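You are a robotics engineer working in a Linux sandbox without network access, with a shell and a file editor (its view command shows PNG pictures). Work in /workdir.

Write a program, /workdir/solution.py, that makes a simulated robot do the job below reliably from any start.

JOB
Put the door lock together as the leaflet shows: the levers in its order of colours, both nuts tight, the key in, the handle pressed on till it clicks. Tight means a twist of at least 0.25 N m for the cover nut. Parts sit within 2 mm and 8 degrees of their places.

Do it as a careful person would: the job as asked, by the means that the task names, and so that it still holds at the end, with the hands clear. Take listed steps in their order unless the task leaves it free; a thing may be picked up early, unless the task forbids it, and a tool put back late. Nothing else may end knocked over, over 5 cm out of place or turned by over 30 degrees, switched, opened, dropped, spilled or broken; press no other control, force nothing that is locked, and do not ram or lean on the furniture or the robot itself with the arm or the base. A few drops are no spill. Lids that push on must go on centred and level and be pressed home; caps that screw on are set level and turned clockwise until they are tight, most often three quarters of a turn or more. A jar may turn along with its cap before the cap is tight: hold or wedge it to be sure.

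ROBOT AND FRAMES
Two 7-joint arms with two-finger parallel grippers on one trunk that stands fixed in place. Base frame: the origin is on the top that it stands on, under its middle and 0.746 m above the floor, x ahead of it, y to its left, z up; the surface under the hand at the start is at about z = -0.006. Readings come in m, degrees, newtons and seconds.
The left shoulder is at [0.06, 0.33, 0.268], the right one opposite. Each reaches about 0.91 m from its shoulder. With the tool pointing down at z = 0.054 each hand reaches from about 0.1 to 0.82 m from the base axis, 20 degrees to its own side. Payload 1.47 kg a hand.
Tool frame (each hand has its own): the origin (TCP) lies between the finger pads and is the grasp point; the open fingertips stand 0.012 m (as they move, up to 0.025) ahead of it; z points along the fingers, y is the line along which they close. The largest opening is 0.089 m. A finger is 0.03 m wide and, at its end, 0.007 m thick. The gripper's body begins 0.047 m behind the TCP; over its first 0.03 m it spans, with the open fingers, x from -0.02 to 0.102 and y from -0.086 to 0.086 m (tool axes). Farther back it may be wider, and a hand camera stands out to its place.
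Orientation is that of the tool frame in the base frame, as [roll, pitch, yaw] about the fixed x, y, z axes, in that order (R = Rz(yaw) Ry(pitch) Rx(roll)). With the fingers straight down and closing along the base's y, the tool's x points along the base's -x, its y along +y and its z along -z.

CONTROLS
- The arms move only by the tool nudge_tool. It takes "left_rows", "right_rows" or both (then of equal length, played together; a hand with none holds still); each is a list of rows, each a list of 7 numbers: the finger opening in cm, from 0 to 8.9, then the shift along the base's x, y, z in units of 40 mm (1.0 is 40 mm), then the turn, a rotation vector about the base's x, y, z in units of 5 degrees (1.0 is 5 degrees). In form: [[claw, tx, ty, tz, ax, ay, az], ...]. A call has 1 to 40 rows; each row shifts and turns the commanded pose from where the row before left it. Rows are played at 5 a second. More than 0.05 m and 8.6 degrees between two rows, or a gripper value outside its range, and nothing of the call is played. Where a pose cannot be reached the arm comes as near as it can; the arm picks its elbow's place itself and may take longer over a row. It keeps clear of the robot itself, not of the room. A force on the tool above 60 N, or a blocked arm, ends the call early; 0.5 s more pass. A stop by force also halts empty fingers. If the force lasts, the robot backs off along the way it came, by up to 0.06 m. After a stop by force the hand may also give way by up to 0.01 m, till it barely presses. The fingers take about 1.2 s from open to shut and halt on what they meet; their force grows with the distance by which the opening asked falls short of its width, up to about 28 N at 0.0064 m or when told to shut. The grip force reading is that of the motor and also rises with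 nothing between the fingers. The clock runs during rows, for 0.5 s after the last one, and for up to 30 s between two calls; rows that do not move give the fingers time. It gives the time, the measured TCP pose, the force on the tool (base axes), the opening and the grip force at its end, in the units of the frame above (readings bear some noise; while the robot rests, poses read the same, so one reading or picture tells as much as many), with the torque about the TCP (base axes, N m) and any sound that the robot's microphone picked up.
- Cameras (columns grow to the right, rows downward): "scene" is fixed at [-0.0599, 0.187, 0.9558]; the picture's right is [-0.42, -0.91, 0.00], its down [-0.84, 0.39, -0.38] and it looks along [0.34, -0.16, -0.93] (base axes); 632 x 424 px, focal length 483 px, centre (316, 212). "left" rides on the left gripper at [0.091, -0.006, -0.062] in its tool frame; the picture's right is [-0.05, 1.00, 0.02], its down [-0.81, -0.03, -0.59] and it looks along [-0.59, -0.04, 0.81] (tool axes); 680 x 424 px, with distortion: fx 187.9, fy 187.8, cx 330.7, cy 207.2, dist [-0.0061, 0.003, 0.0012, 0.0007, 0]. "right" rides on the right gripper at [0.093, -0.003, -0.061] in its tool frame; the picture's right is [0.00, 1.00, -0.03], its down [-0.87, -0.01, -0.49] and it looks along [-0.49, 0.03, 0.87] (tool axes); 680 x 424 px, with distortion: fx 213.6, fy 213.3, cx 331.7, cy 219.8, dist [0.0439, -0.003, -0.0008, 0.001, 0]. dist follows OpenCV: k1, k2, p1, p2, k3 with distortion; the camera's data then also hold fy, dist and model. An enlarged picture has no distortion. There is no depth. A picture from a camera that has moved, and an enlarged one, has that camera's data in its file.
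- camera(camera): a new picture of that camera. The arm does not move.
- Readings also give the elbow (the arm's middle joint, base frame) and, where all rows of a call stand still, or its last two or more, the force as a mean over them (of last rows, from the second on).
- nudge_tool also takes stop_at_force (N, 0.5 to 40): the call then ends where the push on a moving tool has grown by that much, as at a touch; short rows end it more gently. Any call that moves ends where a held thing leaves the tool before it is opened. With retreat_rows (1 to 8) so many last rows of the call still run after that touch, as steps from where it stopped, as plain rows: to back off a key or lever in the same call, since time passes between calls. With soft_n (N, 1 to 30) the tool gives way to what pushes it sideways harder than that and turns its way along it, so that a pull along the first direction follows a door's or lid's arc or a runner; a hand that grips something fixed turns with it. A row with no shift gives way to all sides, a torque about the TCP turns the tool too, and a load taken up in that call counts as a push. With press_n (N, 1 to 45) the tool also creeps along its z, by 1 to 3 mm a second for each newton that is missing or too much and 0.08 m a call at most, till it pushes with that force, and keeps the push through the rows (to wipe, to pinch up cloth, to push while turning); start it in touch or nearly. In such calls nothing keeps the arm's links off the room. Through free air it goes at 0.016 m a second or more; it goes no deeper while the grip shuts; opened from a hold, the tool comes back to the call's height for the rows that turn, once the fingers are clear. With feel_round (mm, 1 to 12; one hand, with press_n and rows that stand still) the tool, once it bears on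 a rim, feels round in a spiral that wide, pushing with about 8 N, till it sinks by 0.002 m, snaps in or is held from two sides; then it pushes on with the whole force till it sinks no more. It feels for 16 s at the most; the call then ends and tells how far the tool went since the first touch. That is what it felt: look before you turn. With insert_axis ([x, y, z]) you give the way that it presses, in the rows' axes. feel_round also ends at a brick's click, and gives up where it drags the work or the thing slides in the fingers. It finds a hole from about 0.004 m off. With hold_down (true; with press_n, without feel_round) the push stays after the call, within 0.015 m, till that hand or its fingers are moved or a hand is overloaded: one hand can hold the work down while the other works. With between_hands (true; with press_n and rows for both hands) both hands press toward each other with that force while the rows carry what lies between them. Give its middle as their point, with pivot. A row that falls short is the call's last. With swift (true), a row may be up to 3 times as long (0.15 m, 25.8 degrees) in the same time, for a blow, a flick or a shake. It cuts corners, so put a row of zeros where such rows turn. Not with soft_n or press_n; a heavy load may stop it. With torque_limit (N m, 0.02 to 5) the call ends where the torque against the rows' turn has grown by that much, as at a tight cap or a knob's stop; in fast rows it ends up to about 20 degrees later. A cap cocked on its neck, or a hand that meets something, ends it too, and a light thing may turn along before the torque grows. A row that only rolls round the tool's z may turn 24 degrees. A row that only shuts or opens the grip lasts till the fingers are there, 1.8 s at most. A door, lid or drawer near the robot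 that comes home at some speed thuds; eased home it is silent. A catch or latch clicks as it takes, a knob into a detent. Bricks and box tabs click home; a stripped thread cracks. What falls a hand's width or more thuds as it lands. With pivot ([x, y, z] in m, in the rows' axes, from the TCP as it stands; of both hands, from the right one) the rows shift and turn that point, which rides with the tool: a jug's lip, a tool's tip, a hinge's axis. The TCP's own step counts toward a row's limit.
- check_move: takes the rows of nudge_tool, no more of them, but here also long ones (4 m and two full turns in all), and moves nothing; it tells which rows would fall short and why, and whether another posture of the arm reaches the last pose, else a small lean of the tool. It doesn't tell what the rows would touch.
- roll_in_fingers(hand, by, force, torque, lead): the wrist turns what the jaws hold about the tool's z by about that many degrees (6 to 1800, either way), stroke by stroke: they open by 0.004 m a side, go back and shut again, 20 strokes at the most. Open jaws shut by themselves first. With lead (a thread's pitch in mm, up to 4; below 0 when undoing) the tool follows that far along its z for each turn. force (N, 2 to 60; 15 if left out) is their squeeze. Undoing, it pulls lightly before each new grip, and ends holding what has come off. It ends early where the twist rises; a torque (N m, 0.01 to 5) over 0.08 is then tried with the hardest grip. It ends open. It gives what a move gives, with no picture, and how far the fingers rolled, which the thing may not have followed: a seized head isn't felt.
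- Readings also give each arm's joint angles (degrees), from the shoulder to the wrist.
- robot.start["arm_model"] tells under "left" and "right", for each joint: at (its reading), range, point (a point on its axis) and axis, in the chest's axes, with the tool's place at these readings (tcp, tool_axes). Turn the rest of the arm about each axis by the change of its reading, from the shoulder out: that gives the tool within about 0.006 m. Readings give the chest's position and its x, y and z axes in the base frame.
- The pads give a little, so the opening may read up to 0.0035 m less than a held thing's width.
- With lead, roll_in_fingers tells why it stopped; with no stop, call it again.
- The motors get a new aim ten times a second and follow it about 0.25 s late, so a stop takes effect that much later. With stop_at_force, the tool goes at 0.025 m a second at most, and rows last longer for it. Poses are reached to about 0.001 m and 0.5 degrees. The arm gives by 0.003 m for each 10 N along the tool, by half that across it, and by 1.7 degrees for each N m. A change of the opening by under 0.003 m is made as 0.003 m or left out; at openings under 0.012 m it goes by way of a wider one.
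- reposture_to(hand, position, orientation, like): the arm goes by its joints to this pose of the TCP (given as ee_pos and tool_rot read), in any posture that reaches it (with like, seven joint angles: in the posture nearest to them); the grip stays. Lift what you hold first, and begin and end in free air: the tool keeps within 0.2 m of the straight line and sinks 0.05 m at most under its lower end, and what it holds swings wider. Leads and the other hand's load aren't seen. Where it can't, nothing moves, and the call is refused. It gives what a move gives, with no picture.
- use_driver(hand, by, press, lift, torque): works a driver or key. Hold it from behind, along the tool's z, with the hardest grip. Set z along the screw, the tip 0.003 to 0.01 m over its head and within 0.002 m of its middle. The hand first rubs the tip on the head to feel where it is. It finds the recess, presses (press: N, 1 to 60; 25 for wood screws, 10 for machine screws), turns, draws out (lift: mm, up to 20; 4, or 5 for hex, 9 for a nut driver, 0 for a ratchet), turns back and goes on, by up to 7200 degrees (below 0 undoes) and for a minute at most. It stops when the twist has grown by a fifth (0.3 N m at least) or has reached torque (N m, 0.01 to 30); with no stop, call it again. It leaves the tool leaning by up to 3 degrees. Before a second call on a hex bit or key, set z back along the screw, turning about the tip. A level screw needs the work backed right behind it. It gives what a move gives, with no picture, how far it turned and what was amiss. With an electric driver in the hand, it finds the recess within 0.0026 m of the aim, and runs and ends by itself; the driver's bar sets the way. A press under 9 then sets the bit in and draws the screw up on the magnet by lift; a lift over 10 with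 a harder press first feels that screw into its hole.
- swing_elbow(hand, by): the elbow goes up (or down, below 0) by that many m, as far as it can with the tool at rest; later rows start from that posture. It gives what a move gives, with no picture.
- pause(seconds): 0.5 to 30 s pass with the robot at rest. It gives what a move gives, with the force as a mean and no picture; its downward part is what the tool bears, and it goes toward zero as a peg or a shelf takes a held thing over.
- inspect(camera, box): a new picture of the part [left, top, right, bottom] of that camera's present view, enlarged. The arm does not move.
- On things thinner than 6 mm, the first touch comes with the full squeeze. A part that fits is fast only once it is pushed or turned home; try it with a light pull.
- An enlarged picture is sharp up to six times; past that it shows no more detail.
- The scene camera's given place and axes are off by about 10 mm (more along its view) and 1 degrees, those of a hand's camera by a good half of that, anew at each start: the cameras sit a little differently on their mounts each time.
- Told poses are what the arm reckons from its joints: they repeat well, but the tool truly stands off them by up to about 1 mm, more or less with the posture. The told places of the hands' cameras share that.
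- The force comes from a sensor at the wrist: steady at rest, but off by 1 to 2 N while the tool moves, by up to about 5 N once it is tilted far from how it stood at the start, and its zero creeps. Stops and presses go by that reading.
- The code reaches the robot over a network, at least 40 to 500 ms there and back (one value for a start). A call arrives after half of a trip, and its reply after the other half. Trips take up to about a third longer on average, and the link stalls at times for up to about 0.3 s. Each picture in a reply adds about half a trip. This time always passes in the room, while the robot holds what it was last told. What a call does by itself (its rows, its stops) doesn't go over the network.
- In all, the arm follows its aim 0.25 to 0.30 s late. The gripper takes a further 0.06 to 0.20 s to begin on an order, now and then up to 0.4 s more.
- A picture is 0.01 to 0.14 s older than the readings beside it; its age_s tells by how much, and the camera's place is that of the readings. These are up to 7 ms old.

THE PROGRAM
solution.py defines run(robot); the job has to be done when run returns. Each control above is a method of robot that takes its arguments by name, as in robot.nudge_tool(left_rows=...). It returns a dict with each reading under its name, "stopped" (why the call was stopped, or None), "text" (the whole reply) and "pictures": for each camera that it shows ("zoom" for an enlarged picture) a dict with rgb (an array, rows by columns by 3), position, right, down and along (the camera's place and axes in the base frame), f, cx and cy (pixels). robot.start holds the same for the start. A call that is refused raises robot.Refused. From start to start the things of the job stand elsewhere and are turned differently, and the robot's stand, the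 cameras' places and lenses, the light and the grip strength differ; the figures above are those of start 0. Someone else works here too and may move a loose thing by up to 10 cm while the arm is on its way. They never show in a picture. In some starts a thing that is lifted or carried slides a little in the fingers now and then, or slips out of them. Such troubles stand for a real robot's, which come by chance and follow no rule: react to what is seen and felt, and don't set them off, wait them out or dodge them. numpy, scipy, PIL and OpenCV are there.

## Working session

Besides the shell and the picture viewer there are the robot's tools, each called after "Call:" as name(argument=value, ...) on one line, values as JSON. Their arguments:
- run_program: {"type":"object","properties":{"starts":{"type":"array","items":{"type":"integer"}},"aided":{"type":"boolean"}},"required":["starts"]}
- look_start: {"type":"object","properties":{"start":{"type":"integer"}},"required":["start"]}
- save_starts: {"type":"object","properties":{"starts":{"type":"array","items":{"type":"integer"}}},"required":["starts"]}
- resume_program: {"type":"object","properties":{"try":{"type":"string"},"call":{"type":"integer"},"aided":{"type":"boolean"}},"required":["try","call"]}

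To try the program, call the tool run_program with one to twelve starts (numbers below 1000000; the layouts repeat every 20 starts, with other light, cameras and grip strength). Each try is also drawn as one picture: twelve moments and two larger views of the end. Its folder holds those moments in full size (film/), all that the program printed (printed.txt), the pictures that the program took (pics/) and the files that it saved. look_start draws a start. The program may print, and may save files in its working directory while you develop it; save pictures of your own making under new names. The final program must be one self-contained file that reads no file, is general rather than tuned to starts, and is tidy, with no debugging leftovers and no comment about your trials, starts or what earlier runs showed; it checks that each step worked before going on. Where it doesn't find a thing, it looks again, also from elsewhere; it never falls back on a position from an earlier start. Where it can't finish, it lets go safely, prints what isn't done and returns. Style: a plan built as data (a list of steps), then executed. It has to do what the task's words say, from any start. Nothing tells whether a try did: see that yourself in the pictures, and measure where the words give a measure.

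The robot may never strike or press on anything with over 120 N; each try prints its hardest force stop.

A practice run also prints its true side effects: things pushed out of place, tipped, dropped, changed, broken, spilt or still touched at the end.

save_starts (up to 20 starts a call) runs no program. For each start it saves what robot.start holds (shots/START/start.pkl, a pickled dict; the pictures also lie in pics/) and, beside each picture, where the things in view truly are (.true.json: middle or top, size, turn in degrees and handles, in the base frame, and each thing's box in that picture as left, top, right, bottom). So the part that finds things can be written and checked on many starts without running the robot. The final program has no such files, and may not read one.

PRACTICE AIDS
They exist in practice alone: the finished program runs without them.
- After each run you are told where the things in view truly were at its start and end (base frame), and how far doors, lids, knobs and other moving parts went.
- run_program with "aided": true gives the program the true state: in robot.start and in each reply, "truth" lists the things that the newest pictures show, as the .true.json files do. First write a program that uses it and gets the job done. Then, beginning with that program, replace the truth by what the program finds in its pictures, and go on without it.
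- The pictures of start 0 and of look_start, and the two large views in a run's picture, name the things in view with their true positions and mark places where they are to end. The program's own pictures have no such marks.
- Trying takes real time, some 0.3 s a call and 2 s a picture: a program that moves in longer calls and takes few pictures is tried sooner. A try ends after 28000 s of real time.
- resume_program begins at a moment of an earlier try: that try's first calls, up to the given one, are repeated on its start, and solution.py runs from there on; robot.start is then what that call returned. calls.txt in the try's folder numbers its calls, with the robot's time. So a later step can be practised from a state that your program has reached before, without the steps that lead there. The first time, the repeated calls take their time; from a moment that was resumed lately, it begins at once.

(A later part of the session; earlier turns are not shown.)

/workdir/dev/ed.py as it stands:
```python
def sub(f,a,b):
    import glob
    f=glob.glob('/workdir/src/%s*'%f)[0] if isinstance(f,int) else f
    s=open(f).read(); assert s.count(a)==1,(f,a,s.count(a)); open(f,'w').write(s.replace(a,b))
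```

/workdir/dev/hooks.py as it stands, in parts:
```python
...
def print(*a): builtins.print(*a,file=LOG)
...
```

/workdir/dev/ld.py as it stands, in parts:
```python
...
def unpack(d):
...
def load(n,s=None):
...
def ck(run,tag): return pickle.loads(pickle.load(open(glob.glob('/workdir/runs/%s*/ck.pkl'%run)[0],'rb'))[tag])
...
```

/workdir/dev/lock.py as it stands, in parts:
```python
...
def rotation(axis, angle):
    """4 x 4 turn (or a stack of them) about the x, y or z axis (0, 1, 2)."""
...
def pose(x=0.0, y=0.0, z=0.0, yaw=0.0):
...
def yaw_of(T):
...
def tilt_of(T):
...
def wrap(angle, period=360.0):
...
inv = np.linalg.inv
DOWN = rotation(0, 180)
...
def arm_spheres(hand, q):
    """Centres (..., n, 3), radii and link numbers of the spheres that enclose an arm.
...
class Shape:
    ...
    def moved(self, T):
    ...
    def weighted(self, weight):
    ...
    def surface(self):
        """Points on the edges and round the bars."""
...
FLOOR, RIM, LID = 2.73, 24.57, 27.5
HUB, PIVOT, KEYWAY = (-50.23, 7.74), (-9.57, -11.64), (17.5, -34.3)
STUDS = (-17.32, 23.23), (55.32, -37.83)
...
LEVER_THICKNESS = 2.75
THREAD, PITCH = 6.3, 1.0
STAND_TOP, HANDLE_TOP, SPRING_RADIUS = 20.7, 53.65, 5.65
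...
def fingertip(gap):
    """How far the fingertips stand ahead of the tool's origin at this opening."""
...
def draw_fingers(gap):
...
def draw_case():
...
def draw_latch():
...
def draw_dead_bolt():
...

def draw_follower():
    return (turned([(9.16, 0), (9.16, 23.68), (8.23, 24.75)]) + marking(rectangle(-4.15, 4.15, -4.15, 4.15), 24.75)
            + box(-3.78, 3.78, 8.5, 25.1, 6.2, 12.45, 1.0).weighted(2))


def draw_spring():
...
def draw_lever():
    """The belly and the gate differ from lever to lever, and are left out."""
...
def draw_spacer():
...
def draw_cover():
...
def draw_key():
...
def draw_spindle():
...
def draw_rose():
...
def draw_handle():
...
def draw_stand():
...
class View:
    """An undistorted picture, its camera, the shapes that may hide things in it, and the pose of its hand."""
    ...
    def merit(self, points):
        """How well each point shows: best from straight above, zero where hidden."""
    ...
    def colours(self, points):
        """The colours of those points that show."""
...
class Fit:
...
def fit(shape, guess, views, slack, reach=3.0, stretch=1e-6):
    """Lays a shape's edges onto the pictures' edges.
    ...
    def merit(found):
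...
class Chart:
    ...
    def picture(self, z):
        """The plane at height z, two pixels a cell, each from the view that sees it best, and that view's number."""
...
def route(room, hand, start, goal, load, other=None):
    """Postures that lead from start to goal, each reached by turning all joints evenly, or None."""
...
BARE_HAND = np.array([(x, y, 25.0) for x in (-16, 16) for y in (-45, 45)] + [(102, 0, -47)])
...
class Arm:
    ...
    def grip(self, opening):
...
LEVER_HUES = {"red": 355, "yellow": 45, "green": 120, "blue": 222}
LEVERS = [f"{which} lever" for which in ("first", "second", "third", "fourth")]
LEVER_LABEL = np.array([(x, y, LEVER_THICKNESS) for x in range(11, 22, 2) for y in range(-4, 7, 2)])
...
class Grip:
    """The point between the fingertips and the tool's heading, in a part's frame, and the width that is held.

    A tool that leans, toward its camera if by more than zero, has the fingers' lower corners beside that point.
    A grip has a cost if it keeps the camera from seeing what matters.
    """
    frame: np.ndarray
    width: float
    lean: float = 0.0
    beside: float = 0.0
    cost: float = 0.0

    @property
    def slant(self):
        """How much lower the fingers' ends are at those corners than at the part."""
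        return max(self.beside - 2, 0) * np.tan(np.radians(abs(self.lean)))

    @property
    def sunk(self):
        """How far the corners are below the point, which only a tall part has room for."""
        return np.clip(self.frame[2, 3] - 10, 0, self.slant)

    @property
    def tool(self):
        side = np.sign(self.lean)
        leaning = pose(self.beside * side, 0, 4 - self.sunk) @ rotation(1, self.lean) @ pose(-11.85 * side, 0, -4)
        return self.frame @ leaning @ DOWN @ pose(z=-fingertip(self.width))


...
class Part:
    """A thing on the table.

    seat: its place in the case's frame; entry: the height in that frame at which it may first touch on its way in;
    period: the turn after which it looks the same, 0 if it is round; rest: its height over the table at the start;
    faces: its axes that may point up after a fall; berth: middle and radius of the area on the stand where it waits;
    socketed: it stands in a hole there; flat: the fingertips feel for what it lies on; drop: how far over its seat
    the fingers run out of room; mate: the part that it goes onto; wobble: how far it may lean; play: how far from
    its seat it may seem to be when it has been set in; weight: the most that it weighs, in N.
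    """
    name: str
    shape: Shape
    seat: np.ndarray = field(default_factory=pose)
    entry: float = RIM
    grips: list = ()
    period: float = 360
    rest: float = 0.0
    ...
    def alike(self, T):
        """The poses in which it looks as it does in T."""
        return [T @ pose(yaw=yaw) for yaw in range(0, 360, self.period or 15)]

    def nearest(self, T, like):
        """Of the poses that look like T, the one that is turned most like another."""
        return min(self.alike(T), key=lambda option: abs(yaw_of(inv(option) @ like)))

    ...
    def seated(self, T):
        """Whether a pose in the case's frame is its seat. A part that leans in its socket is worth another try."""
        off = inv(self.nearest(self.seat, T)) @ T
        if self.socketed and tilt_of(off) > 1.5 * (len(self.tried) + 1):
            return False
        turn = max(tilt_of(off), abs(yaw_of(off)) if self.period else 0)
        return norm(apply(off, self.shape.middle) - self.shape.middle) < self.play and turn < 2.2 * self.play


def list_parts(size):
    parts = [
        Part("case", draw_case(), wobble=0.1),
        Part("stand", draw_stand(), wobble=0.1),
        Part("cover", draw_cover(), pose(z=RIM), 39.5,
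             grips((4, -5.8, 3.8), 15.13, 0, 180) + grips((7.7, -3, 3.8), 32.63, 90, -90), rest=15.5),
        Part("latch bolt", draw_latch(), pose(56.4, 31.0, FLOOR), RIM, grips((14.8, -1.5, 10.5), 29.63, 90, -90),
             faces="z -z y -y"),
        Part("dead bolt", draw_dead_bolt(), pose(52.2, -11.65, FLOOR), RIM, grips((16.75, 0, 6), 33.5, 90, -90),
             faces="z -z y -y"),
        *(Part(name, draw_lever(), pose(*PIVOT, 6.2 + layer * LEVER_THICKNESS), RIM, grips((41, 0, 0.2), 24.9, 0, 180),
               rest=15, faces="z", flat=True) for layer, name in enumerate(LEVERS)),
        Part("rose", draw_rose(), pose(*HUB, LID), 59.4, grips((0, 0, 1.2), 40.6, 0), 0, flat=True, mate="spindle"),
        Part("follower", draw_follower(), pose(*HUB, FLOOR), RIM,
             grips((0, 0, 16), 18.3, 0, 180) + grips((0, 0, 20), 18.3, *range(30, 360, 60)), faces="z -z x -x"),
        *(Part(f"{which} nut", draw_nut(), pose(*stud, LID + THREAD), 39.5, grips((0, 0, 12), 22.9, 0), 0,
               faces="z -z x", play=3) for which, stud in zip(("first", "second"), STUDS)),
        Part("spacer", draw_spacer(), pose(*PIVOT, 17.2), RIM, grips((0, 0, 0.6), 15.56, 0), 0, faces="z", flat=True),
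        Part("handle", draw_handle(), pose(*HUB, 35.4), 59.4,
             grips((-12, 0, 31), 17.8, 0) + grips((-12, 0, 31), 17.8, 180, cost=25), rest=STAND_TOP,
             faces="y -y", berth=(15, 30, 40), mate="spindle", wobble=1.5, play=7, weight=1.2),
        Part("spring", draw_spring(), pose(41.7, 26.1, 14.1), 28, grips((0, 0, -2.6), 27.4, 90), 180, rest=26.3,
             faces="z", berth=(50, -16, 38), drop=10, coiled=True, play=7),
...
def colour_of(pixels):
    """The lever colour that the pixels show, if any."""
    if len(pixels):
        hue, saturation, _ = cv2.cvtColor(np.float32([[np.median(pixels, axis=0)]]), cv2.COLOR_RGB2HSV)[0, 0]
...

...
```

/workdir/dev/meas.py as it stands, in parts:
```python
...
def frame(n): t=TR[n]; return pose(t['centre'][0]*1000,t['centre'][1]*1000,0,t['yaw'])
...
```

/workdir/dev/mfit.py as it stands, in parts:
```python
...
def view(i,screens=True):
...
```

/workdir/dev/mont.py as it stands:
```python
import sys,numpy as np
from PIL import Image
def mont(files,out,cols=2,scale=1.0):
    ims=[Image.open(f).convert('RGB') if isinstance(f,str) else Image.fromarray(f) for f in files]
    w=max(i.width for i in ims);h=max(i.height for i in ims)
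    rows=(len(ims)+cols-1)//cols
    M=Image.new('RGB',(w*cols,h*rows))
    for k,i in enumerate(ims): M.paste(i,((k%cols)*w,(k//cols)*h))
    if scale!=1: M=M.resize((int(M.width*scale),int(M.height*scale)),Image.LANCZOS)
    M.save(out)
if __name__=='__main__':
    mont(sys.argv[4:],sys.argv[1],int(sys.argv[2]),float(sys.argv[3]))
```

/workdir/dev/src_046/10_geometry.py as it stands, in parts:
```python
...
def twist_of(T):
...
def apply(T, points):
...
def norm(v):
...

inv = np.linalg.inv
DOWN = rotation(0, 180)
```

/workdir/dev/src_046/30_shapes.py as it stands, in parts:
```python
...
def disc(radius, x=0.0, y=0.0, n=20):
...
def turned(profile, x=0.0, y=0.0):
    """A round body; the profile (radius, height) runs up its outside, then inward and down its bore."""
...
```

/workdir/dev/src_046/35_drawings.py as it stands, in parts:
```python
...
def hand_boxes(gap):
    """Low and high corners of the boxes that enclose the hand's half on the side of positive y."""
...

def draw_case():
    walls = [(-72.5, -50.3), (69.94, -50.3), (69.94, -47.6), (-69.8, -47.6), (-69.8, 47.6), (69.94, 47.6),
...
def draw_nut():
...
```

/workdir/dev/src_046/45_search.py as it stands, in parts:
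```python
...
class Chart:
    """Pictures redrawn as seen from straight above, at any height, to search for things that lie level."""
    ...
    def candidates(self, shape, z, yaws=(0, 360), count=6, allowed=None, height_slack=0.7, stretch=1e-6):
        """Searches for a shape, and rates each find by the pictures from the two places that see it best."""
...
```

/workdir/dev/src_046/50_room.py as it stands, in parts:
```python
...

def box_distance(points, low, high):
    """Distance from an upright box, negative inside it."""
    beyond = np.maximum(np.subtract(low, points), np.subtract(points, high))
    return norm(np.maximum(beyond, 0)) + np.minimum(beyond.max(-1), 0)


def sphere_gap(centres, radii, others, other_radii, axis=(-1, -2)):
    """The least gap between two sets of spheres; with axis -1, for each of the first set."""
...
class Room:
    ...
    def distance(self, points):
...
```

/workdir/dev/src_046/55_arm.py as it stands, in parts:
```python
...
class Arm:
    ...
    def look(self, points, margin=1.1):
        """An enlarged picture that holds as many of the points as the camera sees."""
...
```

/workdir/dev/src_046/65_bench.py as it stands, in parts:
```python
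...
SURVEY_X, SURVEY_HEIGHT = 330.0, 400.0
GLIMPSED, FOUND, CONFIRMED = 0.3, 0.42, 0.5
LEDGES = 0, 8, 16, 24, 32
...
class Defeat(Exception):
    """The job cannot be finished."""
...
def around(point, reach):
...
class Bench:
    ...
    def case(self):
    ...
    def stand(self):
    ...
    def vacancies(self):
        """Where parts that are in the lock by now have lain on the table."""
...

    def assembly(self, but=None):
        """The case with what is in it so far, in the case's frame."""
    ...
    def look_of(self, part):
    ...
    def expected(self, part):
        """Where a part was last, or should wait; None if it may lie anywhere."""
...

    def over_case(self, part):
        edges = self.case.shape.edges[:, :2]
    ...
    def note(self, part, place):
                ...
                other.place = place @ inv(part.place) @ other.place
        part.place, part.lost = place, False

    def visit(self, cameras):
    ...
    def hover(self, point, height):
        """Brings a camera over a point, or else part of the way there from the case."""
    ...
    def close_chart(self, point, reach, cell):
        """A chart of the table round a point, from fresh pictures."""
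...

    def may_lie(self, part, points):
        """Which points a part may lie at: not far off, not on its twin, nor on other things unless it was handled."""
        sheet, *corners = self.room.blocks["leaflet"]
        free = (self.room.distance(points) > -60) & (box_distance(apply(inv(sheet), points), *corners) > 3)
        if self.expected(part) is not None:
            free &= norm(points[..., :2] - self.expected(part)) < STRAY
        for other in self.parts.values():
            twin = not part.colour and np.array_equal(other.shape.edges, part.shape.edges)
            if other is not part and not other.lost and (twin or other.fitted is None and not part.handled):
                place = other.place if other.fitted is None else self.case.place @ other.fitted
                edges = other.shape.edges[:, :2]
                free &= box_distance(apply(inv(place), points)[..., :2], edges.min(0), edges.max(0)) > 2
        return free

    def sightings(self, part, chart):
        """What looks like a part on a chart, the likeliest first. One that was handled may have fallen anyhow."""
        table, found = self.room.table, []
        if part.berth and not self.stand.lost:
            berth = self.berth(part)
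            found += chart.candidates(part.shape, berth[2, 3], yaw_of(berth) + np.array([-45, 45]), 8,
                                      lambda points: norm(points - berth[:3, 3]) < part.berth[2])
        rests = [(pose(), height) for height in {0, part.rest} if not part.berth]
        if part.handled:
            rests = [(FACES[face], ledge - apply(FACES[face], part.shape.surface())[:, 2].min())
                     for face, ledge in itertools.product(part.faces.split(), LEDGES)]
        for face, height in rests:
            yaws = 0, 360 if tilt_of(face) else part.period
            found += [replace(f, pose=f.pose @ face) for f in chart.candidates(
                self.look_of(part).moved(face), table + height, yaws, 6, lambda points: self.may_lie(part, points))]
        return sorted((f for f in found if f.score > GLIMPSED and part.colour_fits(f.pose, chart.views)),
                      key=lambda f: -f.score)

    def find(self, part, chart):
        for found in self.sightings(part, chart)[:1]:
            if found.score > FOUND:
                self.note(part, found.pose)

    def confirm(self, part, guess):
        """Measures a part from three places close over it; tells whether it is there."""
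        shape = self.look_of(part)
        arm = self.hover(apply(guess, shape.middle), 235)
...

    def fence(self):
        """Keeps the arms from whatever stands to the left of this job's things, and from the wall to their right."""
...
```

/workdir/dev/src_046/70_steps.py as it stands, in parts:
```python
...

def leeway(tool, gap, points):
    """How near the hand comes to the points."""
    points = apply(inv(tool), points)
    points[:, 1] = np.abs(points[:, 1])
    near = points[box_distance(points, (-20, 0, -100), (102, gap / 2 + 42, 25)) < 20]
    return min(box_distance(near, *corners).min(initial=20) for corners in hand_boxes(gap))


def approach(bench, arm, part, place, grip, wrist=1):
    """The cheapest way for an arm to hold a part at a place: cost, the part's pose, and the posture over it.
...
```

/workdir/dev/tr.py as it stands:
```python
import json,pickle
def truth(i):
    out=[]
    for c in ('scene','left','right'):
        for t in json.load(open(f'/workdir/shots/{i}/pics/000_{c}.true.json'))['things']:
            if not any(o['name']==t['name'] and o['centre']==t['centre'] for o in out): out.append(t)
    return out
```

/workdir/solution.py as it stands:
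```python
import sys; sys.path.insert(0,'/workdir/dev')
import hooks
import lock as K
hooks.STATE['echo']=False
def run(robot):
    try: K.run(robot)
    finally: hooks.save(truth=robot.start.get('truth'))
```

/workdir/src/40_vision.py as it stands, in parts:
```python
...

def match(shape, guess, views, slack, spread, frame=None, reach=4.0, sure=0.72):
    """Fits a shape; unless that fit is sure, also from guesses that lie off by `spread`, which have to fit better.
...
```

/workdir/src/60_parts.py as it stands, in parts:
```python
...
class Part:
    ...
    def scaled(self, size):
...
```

View /workdir/dev/a.png

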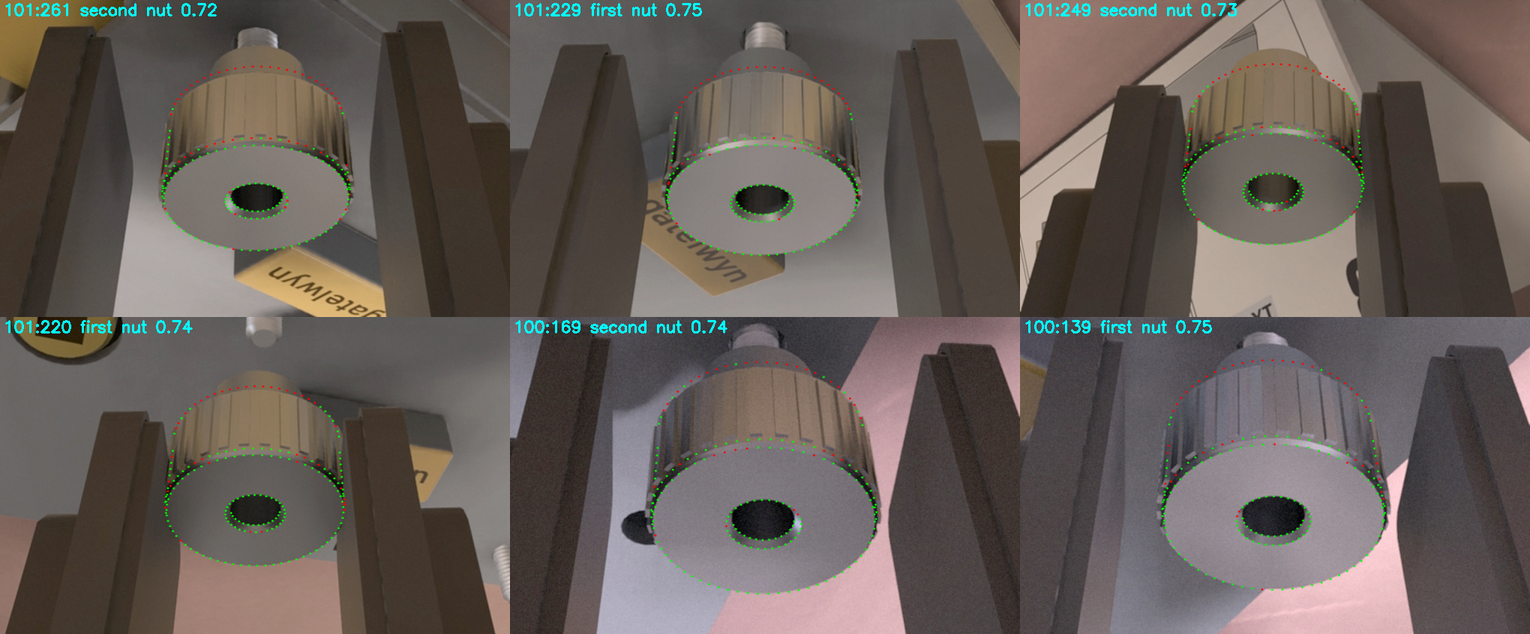

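```bash
cd /workdir/dev && export OMP_NUM_THREADS=1 && python - <<'E'
from ld import *
S=[]
for r,s in ((46,101),(46,103),(46,116),(45,100),(46,107)):
    D=load(r,s); size=ck('%03d_start%d'%(r,s),'set_in cover')['bench'].size
    n=0
    for i,F in enumerate(D['fits']):
        d=D['views'][F['views'][-1]]
        if 'nut' in F['name'] and 'set_in' in d['tag'] and norm(apply(inv(F['fit'].pose),d['camera'][:3,3]))<150:
            S.append((unpack(d),F['fit'].pose,size))
print(len(S))
def nut(p): 
    return turned([(p[0],p[6]),(p[0],p[1]),(p[2],p[1]),(p[2],p[3]),(p[4],19.0),(3.78,19),(3.15,18.4),(3.15,0.6)])
def sc(p):
    sh=nut(p); return np.mean([fit(sh.scaled(z),T,[v],(1,1,.3,.3,.3,.1),1.5).score for v,T,z in S[::2]])
p=np.array([7,8.6,11.45,18.2,11.2,0,0.])
for it in range(2):
  for k,vals in ((0,np.arange(6,8.6,.2)),(1,np.arange(7.6,9.6,.2)),(2,np.arange(11.1,11.8,.1)),(3,np.arange(17.2,18.8,.2)),(4,np.arange(10.6,11.4,.15))):
    r=[]
    for x in vals: q=p.copy(); q[k]=x; r.append(sc(q))
    p[k]=vals[np.argmax(r)]; print(k,p[k],np.round(r,3))
print(np.mean([fit(draw_nut().scaled(z),T,[v],(1,1,.3,.3,.3,.1),1.5).score for v,T,z in S[::2]]))
print(np.mean([twist_of(inv(v.tool)@fit(nut(p).scaled(z),T,[v],(1,1,.5,.5,.5,.1),1.5).pose)[:3]-twist_of(inv(v.tool)@T)[:3] for v,T,z in S],0))
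E
```

```text
35
0 6.6000000000000005 [0.73 0.74 0.74 0.75 0.75 0.74 0.73 0.73 0.72 0.72 0.72 0.72 0.72]
1 8.2 [0.74 0.74 0.75 0.76 0.76 0.75 0.74 0.73 0.71 0.71]
2 11.299999999999999 [0.75 0.76 0.77 0.76 0.75 0.73 0.72 0.7 ]
3 18.199999999999996 [0.73 0.74 0.74 0.75 0.76 0.77 0.76 0.75 0.77]
4 11.200000000000001 [0.55 0.59 0.67 0.74 0.77 0.74]
0 6.6000000000000005 [0.75 0.75 0.76 0.77 0.77 0.76 0.75 0.74 0.74 0.74 0.74 0.73 0.73]
1 8.2 [0.76 0.76 0.77 0.77 0.76 0.75 0.74 0.72 0.72 0.72]
2 11.299999999999999 [0.75 0.76 0.77 0.76 0.75 0.73 0.72 0.7 ]
3 18.199999999999996 [0.73 0.74 0.74 0.75 0.76 0.77 0.76 0.75 0.77]
4 11.200000000000001 [0.55 0.59 0.67 0.74 0.77 0.74]
0.7654780225747366
[ 0.12 -0.01 -0.07]
```

```bash
cd /workdir/dev && cat > e2.py <<'E'
from ed import sub
sub(35,'''    return turned([(11.45, 7.8), (11.45, 18.2), (11.2, 19.0), (3.78, 19.0), (3.15, 18.4), (3.15, 7.8)])''',
'''    return turned([(6.7, 0), (6.7, 8.2), (11.35, 8.2), (11.35, 18.2), (11.2, 19), (3.78, 19), (3.15, 18.4), (3.15, 0.6)])''')
sub(30,'''    def sample(self, count):''','''    @property
    def extent(self):
        return np.ptp(self.surface(), axis=0)

    def sample(self, count):''')
sub(40,'    if best.score < sure:\n','    if best.seen and best.score < sure:\n')
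sub(55,'''        return View(picture["rgb"], tool @ self.mount, picture["f"], np.array([picture["cx"], picture["cy"]]) - 0.5,
                    draw_fingers(self.gap).weighted(0).moved(tool), tool)''','''        return View(picture["rgb"], tool @ self.mount, picture["f"], np.array([picture["cx"], picture["cy"]]) - 0.5,
                    (self.fingers + self.other.fingers).weighted(0), tool)''')
sub(55,'''    def call(self, control''','''    @property
    def fingers(self):
        return draw_fingers(self.gap).moved(self.tool)

    @property
    def spheres(self):
        """Centres and radii of the spheres that enclose the arm and what it holds."""
        centres, radii, _ = arm_spheres(self.hand, self.joints)
        points = apply(self.tool, self.load[len(BARE_HAND):])
        return np.vstack([centres, points]), np.r_[radii, np.full(len(points), 8)]

    def call(self, control''')
sub(55,'''        other = arm_spheres(self.other.hand, self.other.joints)[:2]
        stations, self.station = route(self.room, self.hand, self.joints, goal, self.load, other), goal
''','''        stations, self.station = route(self.room, self.hand, self.joints, goal, self.load, self.other.spheres), goal
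''')
E
python e2.py; cd ..; cat > src/60_parts.py <<'E'
# ---------------------------------------------------------------- the parts, their grips and their seats

LEVER_HUES = {"red": 355, "yellow": 45, "green": 120, "blue": 222}
LEVERS = [f"{which} lever" for which in ("first", "second", "third", "fourth")]
LEVER_LABEL = np.array([(x, y, LEVER_THICKNESS) for x in range(11, 22, 2) for y in range(-4, 7, 2)])
UP, ACROSS = pose(), pose(yaw=90)
X_UP, X_DOWN, Y_UP, Y_DOWN = rotation(1, -90), rotation(1, 90), rotation(0, 90), rotation(0, -90)
LEAN_COSTS = {(0, 0): 0, (-20, 2): 10, (15, 2): 12, (-45, 2): 14, (28, 2): 18, (30, 19): 26}


@dataclass
class Grip:
    """The point between the fingertips and the tool's heading, in a part's frame, and the width that is held.

    A tool that leans, toward its camera if by more than zero, has the fingers' lower corners beside that point.
    A grip has a cost if it keeps the camera from seeing what matters. A spare one cannot bring the part to its seat.
    """
    frame: np.ndarray
    width: float
    lean: float = 0.0
    beside: float = 0.0
    cost: float = 0.0
    spare: bool = False

    @property
    def slant(self):
        """How much lower the fingers' ends are at those corners than at the part."""
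        return max(self.beside - 2, 0) * np.tan(np.radians(abs(self.lean)))

    @property
    def sunk(self):
        """How far the corners are below the point, which only a tall, standing part has room for."""
        return 0 if self.spare else np.clip(self.frame[2, 3] - 10, 0, self.slant)

    @property
    def tool(self):
        side = np.sign(self.lean)
        leaning = pose(self.beside * side, 0, 4 - self.sunk) @ rotation(1, self.lean) @ pose(-11.85 * side, 0, -4)
        return self.frame @ leaning @ DOWN @ pose(z=-fingertip(self.width))

    def raised(self, height):
        return pose(*self.frame[:3, 2] * height) @ self.tool


def grips(point, width, *headings, cost=0.0):
    return [Grip(pose(*point, heading), width, cost=cost) for heading in headings]


def spares(point, depth, width, *attitudes):
    """Spare grips for a part that has fallen into these attitudes; the fingertips go some depth below the point."""
    return [Grip(pose(*point) @ inv(attitude) @ pose(z=-depth, yaw=heading), width, spare=True)
            for attitude in attitudes for heading in (0, 180)]


def resized(T, size):
    return pose(*T[:3, 3] * (size - 1)) @ T


@dataclass(eq=False)
class Part:
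    """A thing on the table.

    seat: its place in the case's frame; entry: the height in that frame at which it may first touch on its way in;
    period: the turn after which it looks the same, 0 if it is round; rest: its height over the table at the start;
    berth: middle and radius of the area on the stand where it waits; socketed: it stands in a hole there;
    drop: how far over its seat the fingers run out of room; mate: the part that it goes onto; wobble: how far it
    may lean; play: how far from its seat it may seem to be when it has been set in; weight: the most that it weighs.
    """
    name: str
    shape: Shape
    seat: np.ndarray = field(default_factory=pose)
    entry: float = RIM
    grips: list = ()
    period: float = 360
    rest: float = 0.0
    berth: tuple = None
    socketed: bool = False
    drop: float = 0.0
    mate: str = None
    coiled: bool = False
    wobble: float = 0.4
    play: float = 2.0
    weight: float = 5.0
    colour: str = None
    place: np.ndarray = None
    home: np.ndarray = None
    fitted: np.ndarray = None
    lost: bool = True
    disturbed: bool = False
    tried: tuple = ()

    def scaled(self, size):
        return replace(self, shape=self.shape.scaled(size), seat=resized(self.seat, size), entry=self.entry * size,
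                       grips=[replace(g, frame=resized(g.frame, size), width=g.width * size) for g in self.grips],
                       rest=self.rest * size, berth=self.berth and tuple(size * np.array(self.berth)))

    def span(self, grip):
        """How far it reaches below and above the fingertips."""
        heights = apply(inv(grip.frame), self.shape.surface())[:, 2]
        return -heights.min(), heights.max()

    def leaning_grips(self):
        """Its grips with each lean that leaves enough of it between the pads, the cheapest first."""
        leaning = (replace(grip, lean=lean, beside=beside, cost=grip.cost + cost)
                   for (lean, beside), cost in LEAN_COSTS.items() for grip in self.grips)
        return [grip for grip in leaning if self.span(grip)[1] + grip.sunk - grip.slant > 2.3]

    def laid(self, grip):
        """The pose in which it lies on the origin, ready for a grip from above."""
        points = apply(inv(grip.frame), self.shape.surface())
        return pose(*-(points.min(0) + points.max(0))[:2] / 2, -points[:, 2].min()) @ inv(grip.frame)

    @property
    def attitudes(self):
        """Its poses on the origin with each side up that it can be gripped from."""
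        return list({tuple(grip.frame[:3, 2].round(2)): self.laid(grip) for grip in self.grips}.values())

    def alike(self, T):
        """The poses in which it looks as it does in T."""
        return [T @ pose(yaw=yaw) for yaw in range(0, 360, self.period or 15)]

    def nearest(self, T, like):
        """Of the poses that look like T, the one that is turned most like another."""
        return min(self.alike(T), key=lambda option: abs(yaw_of(inv(option) @ like)))

    def colour_fits(self, T, views):
        """Whether a labelled part shows the right colour at this pose; its back is yellow brass."""
        label = apply(T, LEVER_LABEL)
        shown = colour_of(max(views, key=lambda view: view.merit(label).sum()).colours(label))
        return self.colour is None or shown == (self.colour if tilt_of(T) < 90 else "yellow")

    def seated(self, T):
        """Whether a pose in the case's frame is its seat."""
        off, point = inv(self.nearest(self.seat, T)) @ T, self.shape.middle * (not self.socketed)
        turn = max(tilt_of(off), abs(yaw_of(off)) if self.period else 0)
        return norm(apply(off, point) - point) < self.play and turn < 2.2 * self.play


COVER_GRIPS = grips((4, -5.8, 3.8), 15.13, 0, 180) + grips((7.7, -3, 3.8), 32.63, 90, -90)
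LATCH_GRIPS = (grips((14.8, -1.5, 10.5), 29.63, 90, -90) + spares((9.6, 0, 18.8), 8, 26.48, UP)
               + spares((-32, 7.65, 3.75), 4, 5.2, DOWN) + spares((-32, 7.65, 3.75), 4, 7.5, Y_UP, Y_DOWN))
DEAD_BOLT_GRIPS = (grips((16.75, 0, 6), 33.5, 90, -90) + spares((14, 0, 19.1), 10, 29.12, UP)
                   + spares((-57, 0.95, 0), 6, 21.12, DOWN) + spares((-43, 0, 1.72), 7, 3.45, Y_UP, Y_DOWN))
LEVER_GRIPS = (grips((41, 0, 0.2), 24.9, 0, 180) + spares((3, 0, 1.37), 1.17, 24.2, DOWN)
               + spares((22.8, 0, 1.37), 1.17, 60.75, ACROSS, ACROSS @ DOWN))
ROSE_GRIPS = grips((0, 0, 1.2), 40.6, 0) + spares((0, 0, 0), 6.6, 40.6, DOWN)[:1]
FOLLOWER_SIDES = X_UP @ pose(yaw=12), X_DOWN @ pose(yaw=-12)
FOLLOWER_GRIPS = (grips((0, 0, 16), 18.3, 0, 180) + grips((0, 0, 20), 18.3, *range(30, 360, 60))
                  + spares((0, 0, 0), 10, 18.3, ACROSS @ DOWN) + spares((0, 8.1, -2.5), 4, 34.3, *FOLLOWER_SIDES)
                  + spares((0, 0, 12.37), 3, 24.75, *(ACROSS @ side for side in FOLLOWER_SIDES)))
NUT_GRIPS = (grips((0, 0, 12), 22.9, 0) + spares((0, 0, 0), 7, 13.4, DOWN)[:1] + spares((0, 0, -8.7), 7, 13.4, X_UP)
             + spares((0, 0, 9.5), 5, 19, ACROSS @ X_UP))
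HANDLE_GRIPS = (grips((-12, 0, 31), 17.8, 0) + grips((-12, 0, 31), 17.8, 180, cost=25)
                + spares((-70, 0, 44.75), 6, 17.8, Y_UP, Y_DOWN))
KEY_GRIPS = grips((0, 0, 52), 4.6, 90, -90) + spares((0, -4.2, 11), 2.3, 14.1, X_UP, X_DOWN)
SPINDLE_GRIPS = grips((0, 0, 43), 7.68, 0) + spares((0, 0, 10), 3, 7.68, X_UP)


def list_parts(size):
    parts = [
        Part("case", draw_case(), wobble=0.1),
        Part("stand", draw_stand(), wobble=0.1),
        Part("cover", draw_cover(), pose(z=RIM), 39.5, COVER_GRIPS, rest=15.5, weight=8),
        Part("latch bolt", draw_latch(), pose(56.4, 31.0, FLOOR), RIM, LATCH_GRIPS),
        Part("dead bolt", draw_dead_bolt(), pose(52.2, -11.65, FLOOR), RIM, DEAD_BOLT_GRIPS),
        *(Part(name, draw_lever(), pose(*PIVOT, 6.2 + layer * LEVER_THICKNESS), RIM, LEVER_GRIPS, rest=15)
          for layer, name in enumerate(LEVERS)),
        Part("rose", draw_rose(), pose(*HUB, LID), 59.4, ROSE_GRIPS, period=0, mate="spindle"),
        Part("follower", draw_follower(), pose(*HUB, FLOOR), RIM, FOLLOWER_GRIPS),
        *(Part(f"{which} nut", draw_nut(), pose(*stud, LID + THREAD), 39.5, NUT_GRIPS, period=0, play=3)
          for which, stud in zip(("first", "second"), STUDS)),
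        Part("spacer", draw_spacer(), pose(*PIVOT, 17.2), RIM, grips((0, 0, 0.6), 15.56, 0), period=0),
        Part("handle", draw_handle(), pose(*HUB, 35.4), 59.4, HANDLE_GRIPS, rest=STAND_TOP, berth=(15, 30, 40),
             mate="spindle", wobble=1.5, play=7, weight=1.2),
        Part("spring", draw_spring(), pose(41.7, 26.1, 14.1), 28, grips((0, 0, -2.6), 27.4, 90), period=180,
             rest=26.3, berth=(50, -16, 38), drop=10, coiled=True, play=7),
        Part("key", draw_key(), pose(*KEYWAY, FLOOR), LID, KEY_GRIPS, rest=2.9, berth=(-14.75, -18.35, 5),
             socketed=True, mate="cover", wobble=2, play=3.5, weight=0.25),
        Part("spindle", draw_spindle(), pose(*HUB, FLOOR), LID, SPINDLE_GRIPS, period=90, rest=2.9,
             berth=(-67.7, -18.3, 5), socketed=True, mate="follower", wobble=2, play=3, weight=0.25),
    ]
    return {part.name: part.scaled(size) for part in parts}


def colour_of(pixels):
    """The lever colour that the pixels show, if any."""
    if len(pixels):
        hue, saturation, _ = cv2.cvtColor(np.float32([[np.median(pixels, axis=0)]]), cv2.COLOR_RGB2HSV)[0, 0]
        if saturation > 0.08:
            return min(LEVER_HUES, key=lambda colour: abs(wrap(hue - LEVER_HUES[colour])))
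    return None
E
cat build.sh; cat dev/tp.py; export OMP_NUM_THREADS=1; ./build.sh; cd dev; python - <<'E'
from lock import *
import time
t=time.time()
for i in range(20): draw_fingers(20.)
print((time.time()-t)/20)
P=list_parts(1.)
for p in P.values():
    print(p.name,[(np.round(p.span(g),1).tolist(),g.spare) for g in p.grips[::2]],len(p.attitudes),p.shape.extent.round())
E
```

```text
#!/bin/bash
# concatenates src/*.py into dev/lock.py; with "final" also into solution.py
cd /workdir
python3 - <<'P'
import glob
open('dev/lock.py','w').write('\n\n'.join(open(f).read() for f in sorted(glob.glob('src/*.py'))))
P
[ "$1" = final ] && cp dev/lock.py solution.py
true
"""offline planner test"""
from ld import *
import lock as K,sys
LEAF={20:(498,100,-88,.912),21:(521,-104,-107,.897),22:(482,-434,-92,1.026),23:(517,1,-93,.917),25:(549,27,-82,1.016),26:(510,-1,-96,1),27:(504,-325,-89,.967),28:(508,-329,-94,.977),29:(526,-93,-96,.887),30:(493,-49,-98,1),31:(579,-344,-89,1),34:(500,-153,-89,.906),35:(503,58,-86,.99),36:(457,-200,-86,.99),24:(509,10,-95,1)}
def truths(s):
    try: return pickle.load(open('tt%d.pkl'%s,'rb'))
    except Exception:
        T=survey(s)[1]
        for t in truth(s%20): T.setdefault(t['name'],t)
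        pickle.dump(T,open('tt%d.pkl'%s,'wb'));return T
NAMES={'case':('lock case',0,0),'cover':('lock cover',0,0),'latch bolt':('latch bolt',-44,0),'dead bolt':('dead bolt',-19.5,0),'rose':('handle rose',0,0),'follower':('brass follower',0,8),'first nut':('cover nut',0,0),'second nut':('cover nut 2',0,0),'spacer':('nylon spacer',0,0),'handle':('door handle',-49,0),'spring':('coil spring',0,0),'key':('door key',0,0),'spindle':('square spindle',0,0),**{n:(c+' lock lever',22.8,0) for n,c in zip(LEVERS,LEVER_HUES)}}
ORDER=['latch bolt','follower','spring','dead bolt']+LEVERS+['spacer','cover','first nut','second nut','key','spindle','rose','handle']
def make(s):
    T=truths(s);b=ck('033_start45','set_in latch bolt')['bench'];z=T['lock case']['foot_top_z'][0]*1000
    b.size=T['lock case']['size'][0]/.145;b.parts=list_parts(b.size);b.room=Room(table=z)
    for a in b.arms: a.room=b.room
    k,p=(np.array(T[n]['centre'])*1000 for n in('door key','square spindle'))
    st=pose(*k[:2],z,np.degrees(np.arctan2(*(k-p)[1::-1])))@pose(14.75,18.35);b.note(b.parts['stand'],st)
    for n,(m,x,y) in NAMES.items():
        P=b.parts[n]
        if m in T: b.note(P,tpose(T[m],z+P.rest)@pose(-x,-y))
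        elif n=='handle': b.note(P,st@pose(60,30,P.rest))
    x,y,yaw,sz=LEAF.get(s,(520,b.case.place[1,3],-92,1));sh=pose(x,y,z,yaw)@LEAFLET_SLOPE
    b.room.blocks['leaflet']=sh,sz*np.array([-222,0,-300]),sz*np.array([222,322,0]);b.room.back=apply(sh,(0,322*sz,0))[0]+20
    b.fence();b.room.right=min(b.room.right,*(apply(p.place,p.shape.edges[:,:3])[:,1].min()-130 for p in b.parts.values() if not p.lost));return b
MOVES=[]
def follow(self,stations):
    for q in stations: self.readings[self.hand+'_joint angles']=q*JOINT_SIGN[self.hand];MOVES.append(q)
if __name__=='__main__':
  Arm.follow=follow
  for s in map(int,sys.argv[1:]):
    b=make(s);o=[];t0=time.time();MOVES.clear()
    for n in ORDER:
        P=b.parts[n];nn=n[:3]+n[-1]
        if P.lost: continue
        try:
            arm,grip,place,q=choose(b,P);c1=approach(b,arm,P,place,grip,q[5])[0];c2,_,q2,_=onward(b,arm,P,grip,q[5])
            if c1>9 or c2>12 or grip.lean or grip.cost: o.append('%s:%s%.0f+%.0f(l%.0f)'%(nn,arm.hand[0]+('L%d '%grip.lean if grip.lean else '')+'C'*(grip.cost>0)+'F'*int(q[5]<0)+'f'*int(q2[5]<0),c1,c2,leeway(place@grip.tool,grip.width+5,b.surroundings(P).surface())))
            g=q;arm.travel(q);arm.part,arm.held=P,inv(grip.tool);g=q2;arm.travel(q2)
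        except (Setback,Defeat) as e: o.append('%s:NOHAND'%nn if 'no hand' in str(e) else '\n   %s:NOWAY %s solo=%s %s->%s other %s\n'%(nn,arm.hand[0],bool(route(b.room,arm.hand,arm.joints,g,arm.load)),arm.joints.astype(int),g.astype(int),arm.other.joints.astype(int)))
        for a in b.arms: a.part=None
        P.fitted=P.seat;P.tried=(P.place@P.grips[0].tool,)
    print(s,'%.0fs %d moves'%(time.time()-t0,len(MOVES)),*o,flush=True)
0.0037197470664978027
case [] 0 [145. 101.  39.]
stand [] 0 [184.  92.  56.]
cover [([3.8, 8.1], False), ([3.8, 8.1], False)] 1 [145. 101.  12.]
latch bolt [([10.4, 8.2], False), ([10.7, 7.9], True), ([10.9, 7.7], True), ([16.8, 9.5], True), ([1.5, 24.8], True)] 4 [147.  26.  19.]
dead bolt [([6.0, 13.6], False), ([9.1, 10.4], True), ([13.6, 6.0], True), ([7.2, 21.2], True), ([7.2, 21.2], True)] 4 [106.  28.  20.]
first lever [([0.2, 2.6], False), ([0.2, 2.5], True), ([0.2, 2.6], True), ([0.2, 2.5], True)] 2 [61. 25.  3.]
second lever [([0.2, 2.6], False), ([0.2, 2.5], True), ([0.2, 2.6], True), ([0.2, 2.5], True)] 2 [61. 25.  3.]
third lever [([0.2, 2.6], False), ([0.2, 2.5], True), ([0.2, 2.6], True), ([0.2, 2.5], True)] 2 [61. 25.  3.]
fourth lever [([0.2, 2.6], False), ([0.2, 2.5], True), ([0.2, 2.6], True), ([0.2, 2.5], True)] 2 [61. 25.  3.]
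rose [([1.2, 6.6], False)] 2 [41. 41.  8.]
follower [([16.0, 8.8], False), ([20.0, 4.8], False), ([20.0, 4.8], False), ([20.0, 4.8], False), ([14.8, 10.0], True), ([3.5, 14.8], True), ([3.5, 14.8], True), ([6.2, 12.2], True), ([6.2, 12.2], True)] 4 [18. 34. 25.]
first nut [([12.0, 7.0], False), ([4.3, 18.4], True), ([6.3, 16.4], True)] 3 [23. 23. 19.]
second nut [([12.0, 7.0], False), ([4.3, 18.4], True), ([6.3, 16.4], True)] 3 [23. 23. 19.]
spacer [([0.2, 5.0], False)] 1 [16. 16.  5.]
handle [([31.0, 22.7], False), ([3.3, 15.2], True), ([3.3, 15.2], True)] 3 [116.  18.  54.]
spring [([2.2, 7.4], False)] 1 [25. 10. 10.]
key [([51.0, 21.3], False), ([0.4, 5.0], True), ([0.4, 5.0], True)] 3 [ 5. 24. 72.]
spindle [([42.8, 13.5], False), ([0.6, 6.6], True)] 2 [ 7.  7. 56.]
```

```bash
cd /workdir/dev && cat > e3.py <<'E'
from ed import sub
import re,glob
BD='''def box_distance(points, low, high):
    """Distance from an upright box, negative inside it."""
    beyond = np.maximum(np.subtract(low, points), np.subtract(points, high))
    return norm(np.maximum(beyond, 0)) + np.minimum(beyond.max(-1), 0)


'''
sub(50,BD,''); sub(10,'inv = np.linalg.inv',BD+'inv = np.linalg.inv')
LW='''def leeway(tool, gap, points):
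    """How near the hand comes to the points."""
    points = apply(inv(tool), points)
    points[:, 1] = np.abs(points[:, 1])
    near = points[box_distance(points, (-20, 0, -100), (102, gap / 2 + 42, 25)) < 20]
    return min(box_distance(near, *corners).min(initial=20) for corners in hand_boxes(gap))


'''
sub(70,LW,''); sub(35,'def draw_case():',LW+'def draw_case():')
sub(60,'(28, 2): 18, (30, 19): 26}','(28, 2): 18, (1, 2): 22, (-1, 2): 22, (30, 19): 26}')
sub(60,'''        """Its grips with each lean that leaves enough of it between the pads, the cheapest first."""
        leaning = (replace(grip, lean=lean, beside=beside, cost=grip.cost + cost)
                   for (lean, beside), cost in LEAN_COSTS.items() for grip in self.grips)
        return [grip for grip in leaning if self.span(grip)[1] + grip.sunk - grip.slant > 2.3]
''','''        """Its grips with each lean that leaves enough of it between the pads, and the rest clear of the hand."""
        for (lean, beside), plain in itertools.product(LEAN_COSTS, self.grips):
            grip = replace(plain, lean=lean, beside=beside, cost=plain.cost + LEAN_COSTS[lean, beside])
            between = self.span(grip)[1] + grip.sunk - grip.slant
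            if between > 2.3 and leeway(grip.tool, grip.width + 3, self.shape.surface()) > 0:
                yield grip
''')
sub(60,'spares((0, 8.1, -2.5), 4, 34.3, *FOLLOWER_SIDES)','spares((0, 8.1, 6.5), 4, 34.3, *FOLLOWER_SIDES)')
sub(60,'spares((0, 0, -8.7), 7, 13.4, X_UP)','spares((0, 0, 0.8), 7, 13.4, X_UP)')

# ---- bench
f=glob.glob('/workdir/src/65*')[0]; s=open(f).read()
a=s.index('    @property\n    def vacancies'); b=s.index('    def assembly')
s=s[:a]+s[b:]
s=s.replace('''    def over_case(self, part):''','''    def vacancies(self, part, grip):
        """Poses in which a gripped part can be laid on the table where it, or one not much smaller, has lain."""
        for yaw in range(0, 360 if grip.spare else part.period or 1, 90):
            T = pose(yaw=yaw) @ part.laid(grip)
            extent = part.shape.moved(T).extent
            for other in self.parts.values():
                gone = other.home is not None and (other is part or other.fitted is not None)
                if gone and np.all((extent - other.shape.extent)[:2] < 32):
                    yield other.home @ T

    def over_case(self, part):''')
s=s.replace('''        part.place, part.lost = place, False
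''','''        if part.grips and not part.rest and not part.tried:
            part.home = pose(*apply(place, part.shape.middle)[:2], self.room.table, yaw_of(place))
        part.place, part.lost = place, False
''')
a=s.index('    def may_lie'); b=s.index('    def fence')
s=s[:a]+'''    def may_lie(self, part, points):
        """Which points a part may lie at: not far off, not on its twin, nor on other things unless it was disturbed."""
        sheet, *corners = self.room.blocks["leaflet"]
        free = (self.room.distance(points) > -60) & (box_distance(apply(inv(sheet), points), *corners) > 3)
        if self.expected(part) is not None:
            free &= norm(points[..., :2] - self.expected(part)) < STRAY
        for other in self.parts.values():
            twin = not part.colour and np.array_equal(other.shape.edges, part.shape.edges)
            if other is not part and not other.lost and (twin or other.fitted is None and not part.disturbed):
                place = other.place if other.fitted is None else self.case.place @ other.fitted
                edges = other.shape.edges[:, :2]
                free &= box_distance(apply(inv(place), points)[..., :2], edges.min(0), edges.max(0)) > 2
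        return free

    def sightings(self, part, chart, count=6):
        """What looks like a part on a chart, the likeliest first. One that was disturbed may have fallen anyhow."""
        found = []
        if part.berth and not self.stand.lost:
            berth = self.berth(part)
            found += chart.candidates(part.shape, berth[2, 3], yaw_of(berth) + np.array([-45, 45]), count + 2,
                                      lambda points: norm(points - berth[:3, 3]) < part.berth[2])
        rests = [(UP, height) for height in {0, part.rest} if not part.berth]
        if part.disturbed and part.grips:
            rests = itertools.product(part.attitudes, LEDGES)
        for attitude, height in rests:
            shape, yaws = self.look_of(part).moved(attitude), (0, 360 if abs(attitude[2, 2]) < 0.5 else part.period)
            found += [replace(f, pose=f.pose @ attitude) for f in chart.candidates(
                shape, self.room.table + height, yaws, count, lambda points: self.may_lie(part, points))]
        return sorted(found, key=lambda f: -f.score)

    def find(self, part, chart):
        for found in self.sightings(part, chart):
            if found.score > FOUND and part.colour_fits(found.pose, chart.views):
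                return self.note(part, found.pose)

    def examine(self, part, point):
        """Looks at a point from three sides, and gives the best fit of a part there, level or askew."""
        shape, views, fits = self.look_of(part), [], []
        reach, wobble = norm(shape.extent) / 2 + 8, part.wobble
        for spot in disc(65, *point[:2], 3):
            views.append(self.hover(spot, 235).look(around(point, reach), 1.0))
        for view in views:
            fits += self.sightings(part, Chart([view], point - reach, point + reach, reach / 60), 1)[:4]
        fits = sorted((match(shape, f.pose, views, (3, 3, 4, wobble, wobble, 4)) for f in fits), key=lambda f: -f.score)
        if part.disturbed and part.grips:
            for level in {round(tilt_of(f.pose) / 90): f for f in fits[::-1]}.values():
                askew = match(shape, level.pose, views, (3, 3, 4, 8, 8, 4), (0, 0, 6, 16, 16, 0))
                fits.append(replace(askew, score=askew.score - 0.06))
        best = max(fits, key=lambda f: f.score * (apply(f.pose, shape.surface())[:, 2].min() > self.room.table - 3))
        return best if part.colour_fits(best.pose, views) else Fit(best.pose)

    def seek(self, part):
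        """Looks for a lost part, round where it is expected or else all over the bench."""
        last, examined, best = self.expected(part), [], Fit(None)
        if last is None:
            spots = [(x, self.case.place[1, 3] + y) for y in (-130, 130, 400, -400) for x in (440, 190)]
        else:
            spots = [last, *disc(130, *last, 5)]
        for spot in spots:
            with contextlib.suppress(Setback):
                chart, limit = self.close_chart(spot, 180, 1.0), len(examined) + 3
                for found in self.sightings(part, chart):
                    point = apply(found.pose, part.shape.middle)
                    likely = found.score > GLIMPSED and part.colour_fits(found.pose, chart.views)
                    new = all(norm((point - other)[:2]) > 12 for other in examined)
                    if likely and new and len(examined) < limit and best.score < CERTAIN:
                        examined.append(point)
                        best = max(best, self.examine(part, point), key=lambda f: f.score)
            if best.score > CONFIRMED:
                self.note(part, best.pose)
                return self.fence()
            part.disturbed = True
        raise Defeat(f"the {part.name} is nowhere to be found")

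'''+s[b:]
s=s.replace('GLIMPSED, FOUND, CONFIRMED = 0.3, 0.42, 0.5','GLIMPSED, FOUND, CONFIRMED, CERTAIN = 0.3, 0.4, 0.46, 0.62')
open(f,'w').write(s)
sub(40,'def match(shape, guess, views, slack, spread, frame','def match(shape, guess, views, slack, spread=(0,) * 6, frame')
E
python e3.py; cd ..; python3 - <<'E'
import glob,re
v=[]
for f in glob.glob('/workdir/runs/04[4-6]*/log.txt'):
    for l in open(f):
        m=re.match(r'\s+fit\d+ v\d+ ([a-z ]+): ([\d.]+) seen (\d+)',l)
        if m: v.append((m[1].split()[-1],float(m[2])))
import numpy as np
for n in sorted({a for a,b in v}):
    x=np.array([b for a,b in v if a==n]); print(n,len(x),np.percentile(x,[0,2,10,50,90]).round(2))
E
```

```text
bolt 160 [0.34 0.63 0.7  0.76 0.83]
case 778 [0.46 0.49 0.53 0.63 0.7 ]
cover 101 [0.24 0.34 0.74 0.82 0.87]
follower 112 [0.22 0.24 0.42 0.78 0.87]
gauge 104 [0.65 0.66 0.68 0.71 0.73]
handle 30 [0.57 0.58 0.63 0.7  0.82]
key 125 [0.13 0.16 0.26 0.65 0.82]
lever 252 [0.2  0.76 0.79 0.84 0.89]
nut 395 [0.5  0.63 0.7  0.77 0.81]
rose 30 [0.78 0.78 0.79 0.84 0.92]
spacer 61 [0.19 0.57 0.66 0.77 0.84]
spindle 50 [0.62 0.62 0.68 0.77 0.83]
spring 195 [0.02 0.03 0.21 0.47 0.71]
stand 53 [0.61 0.61 0.64 0.69 0.78]
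```

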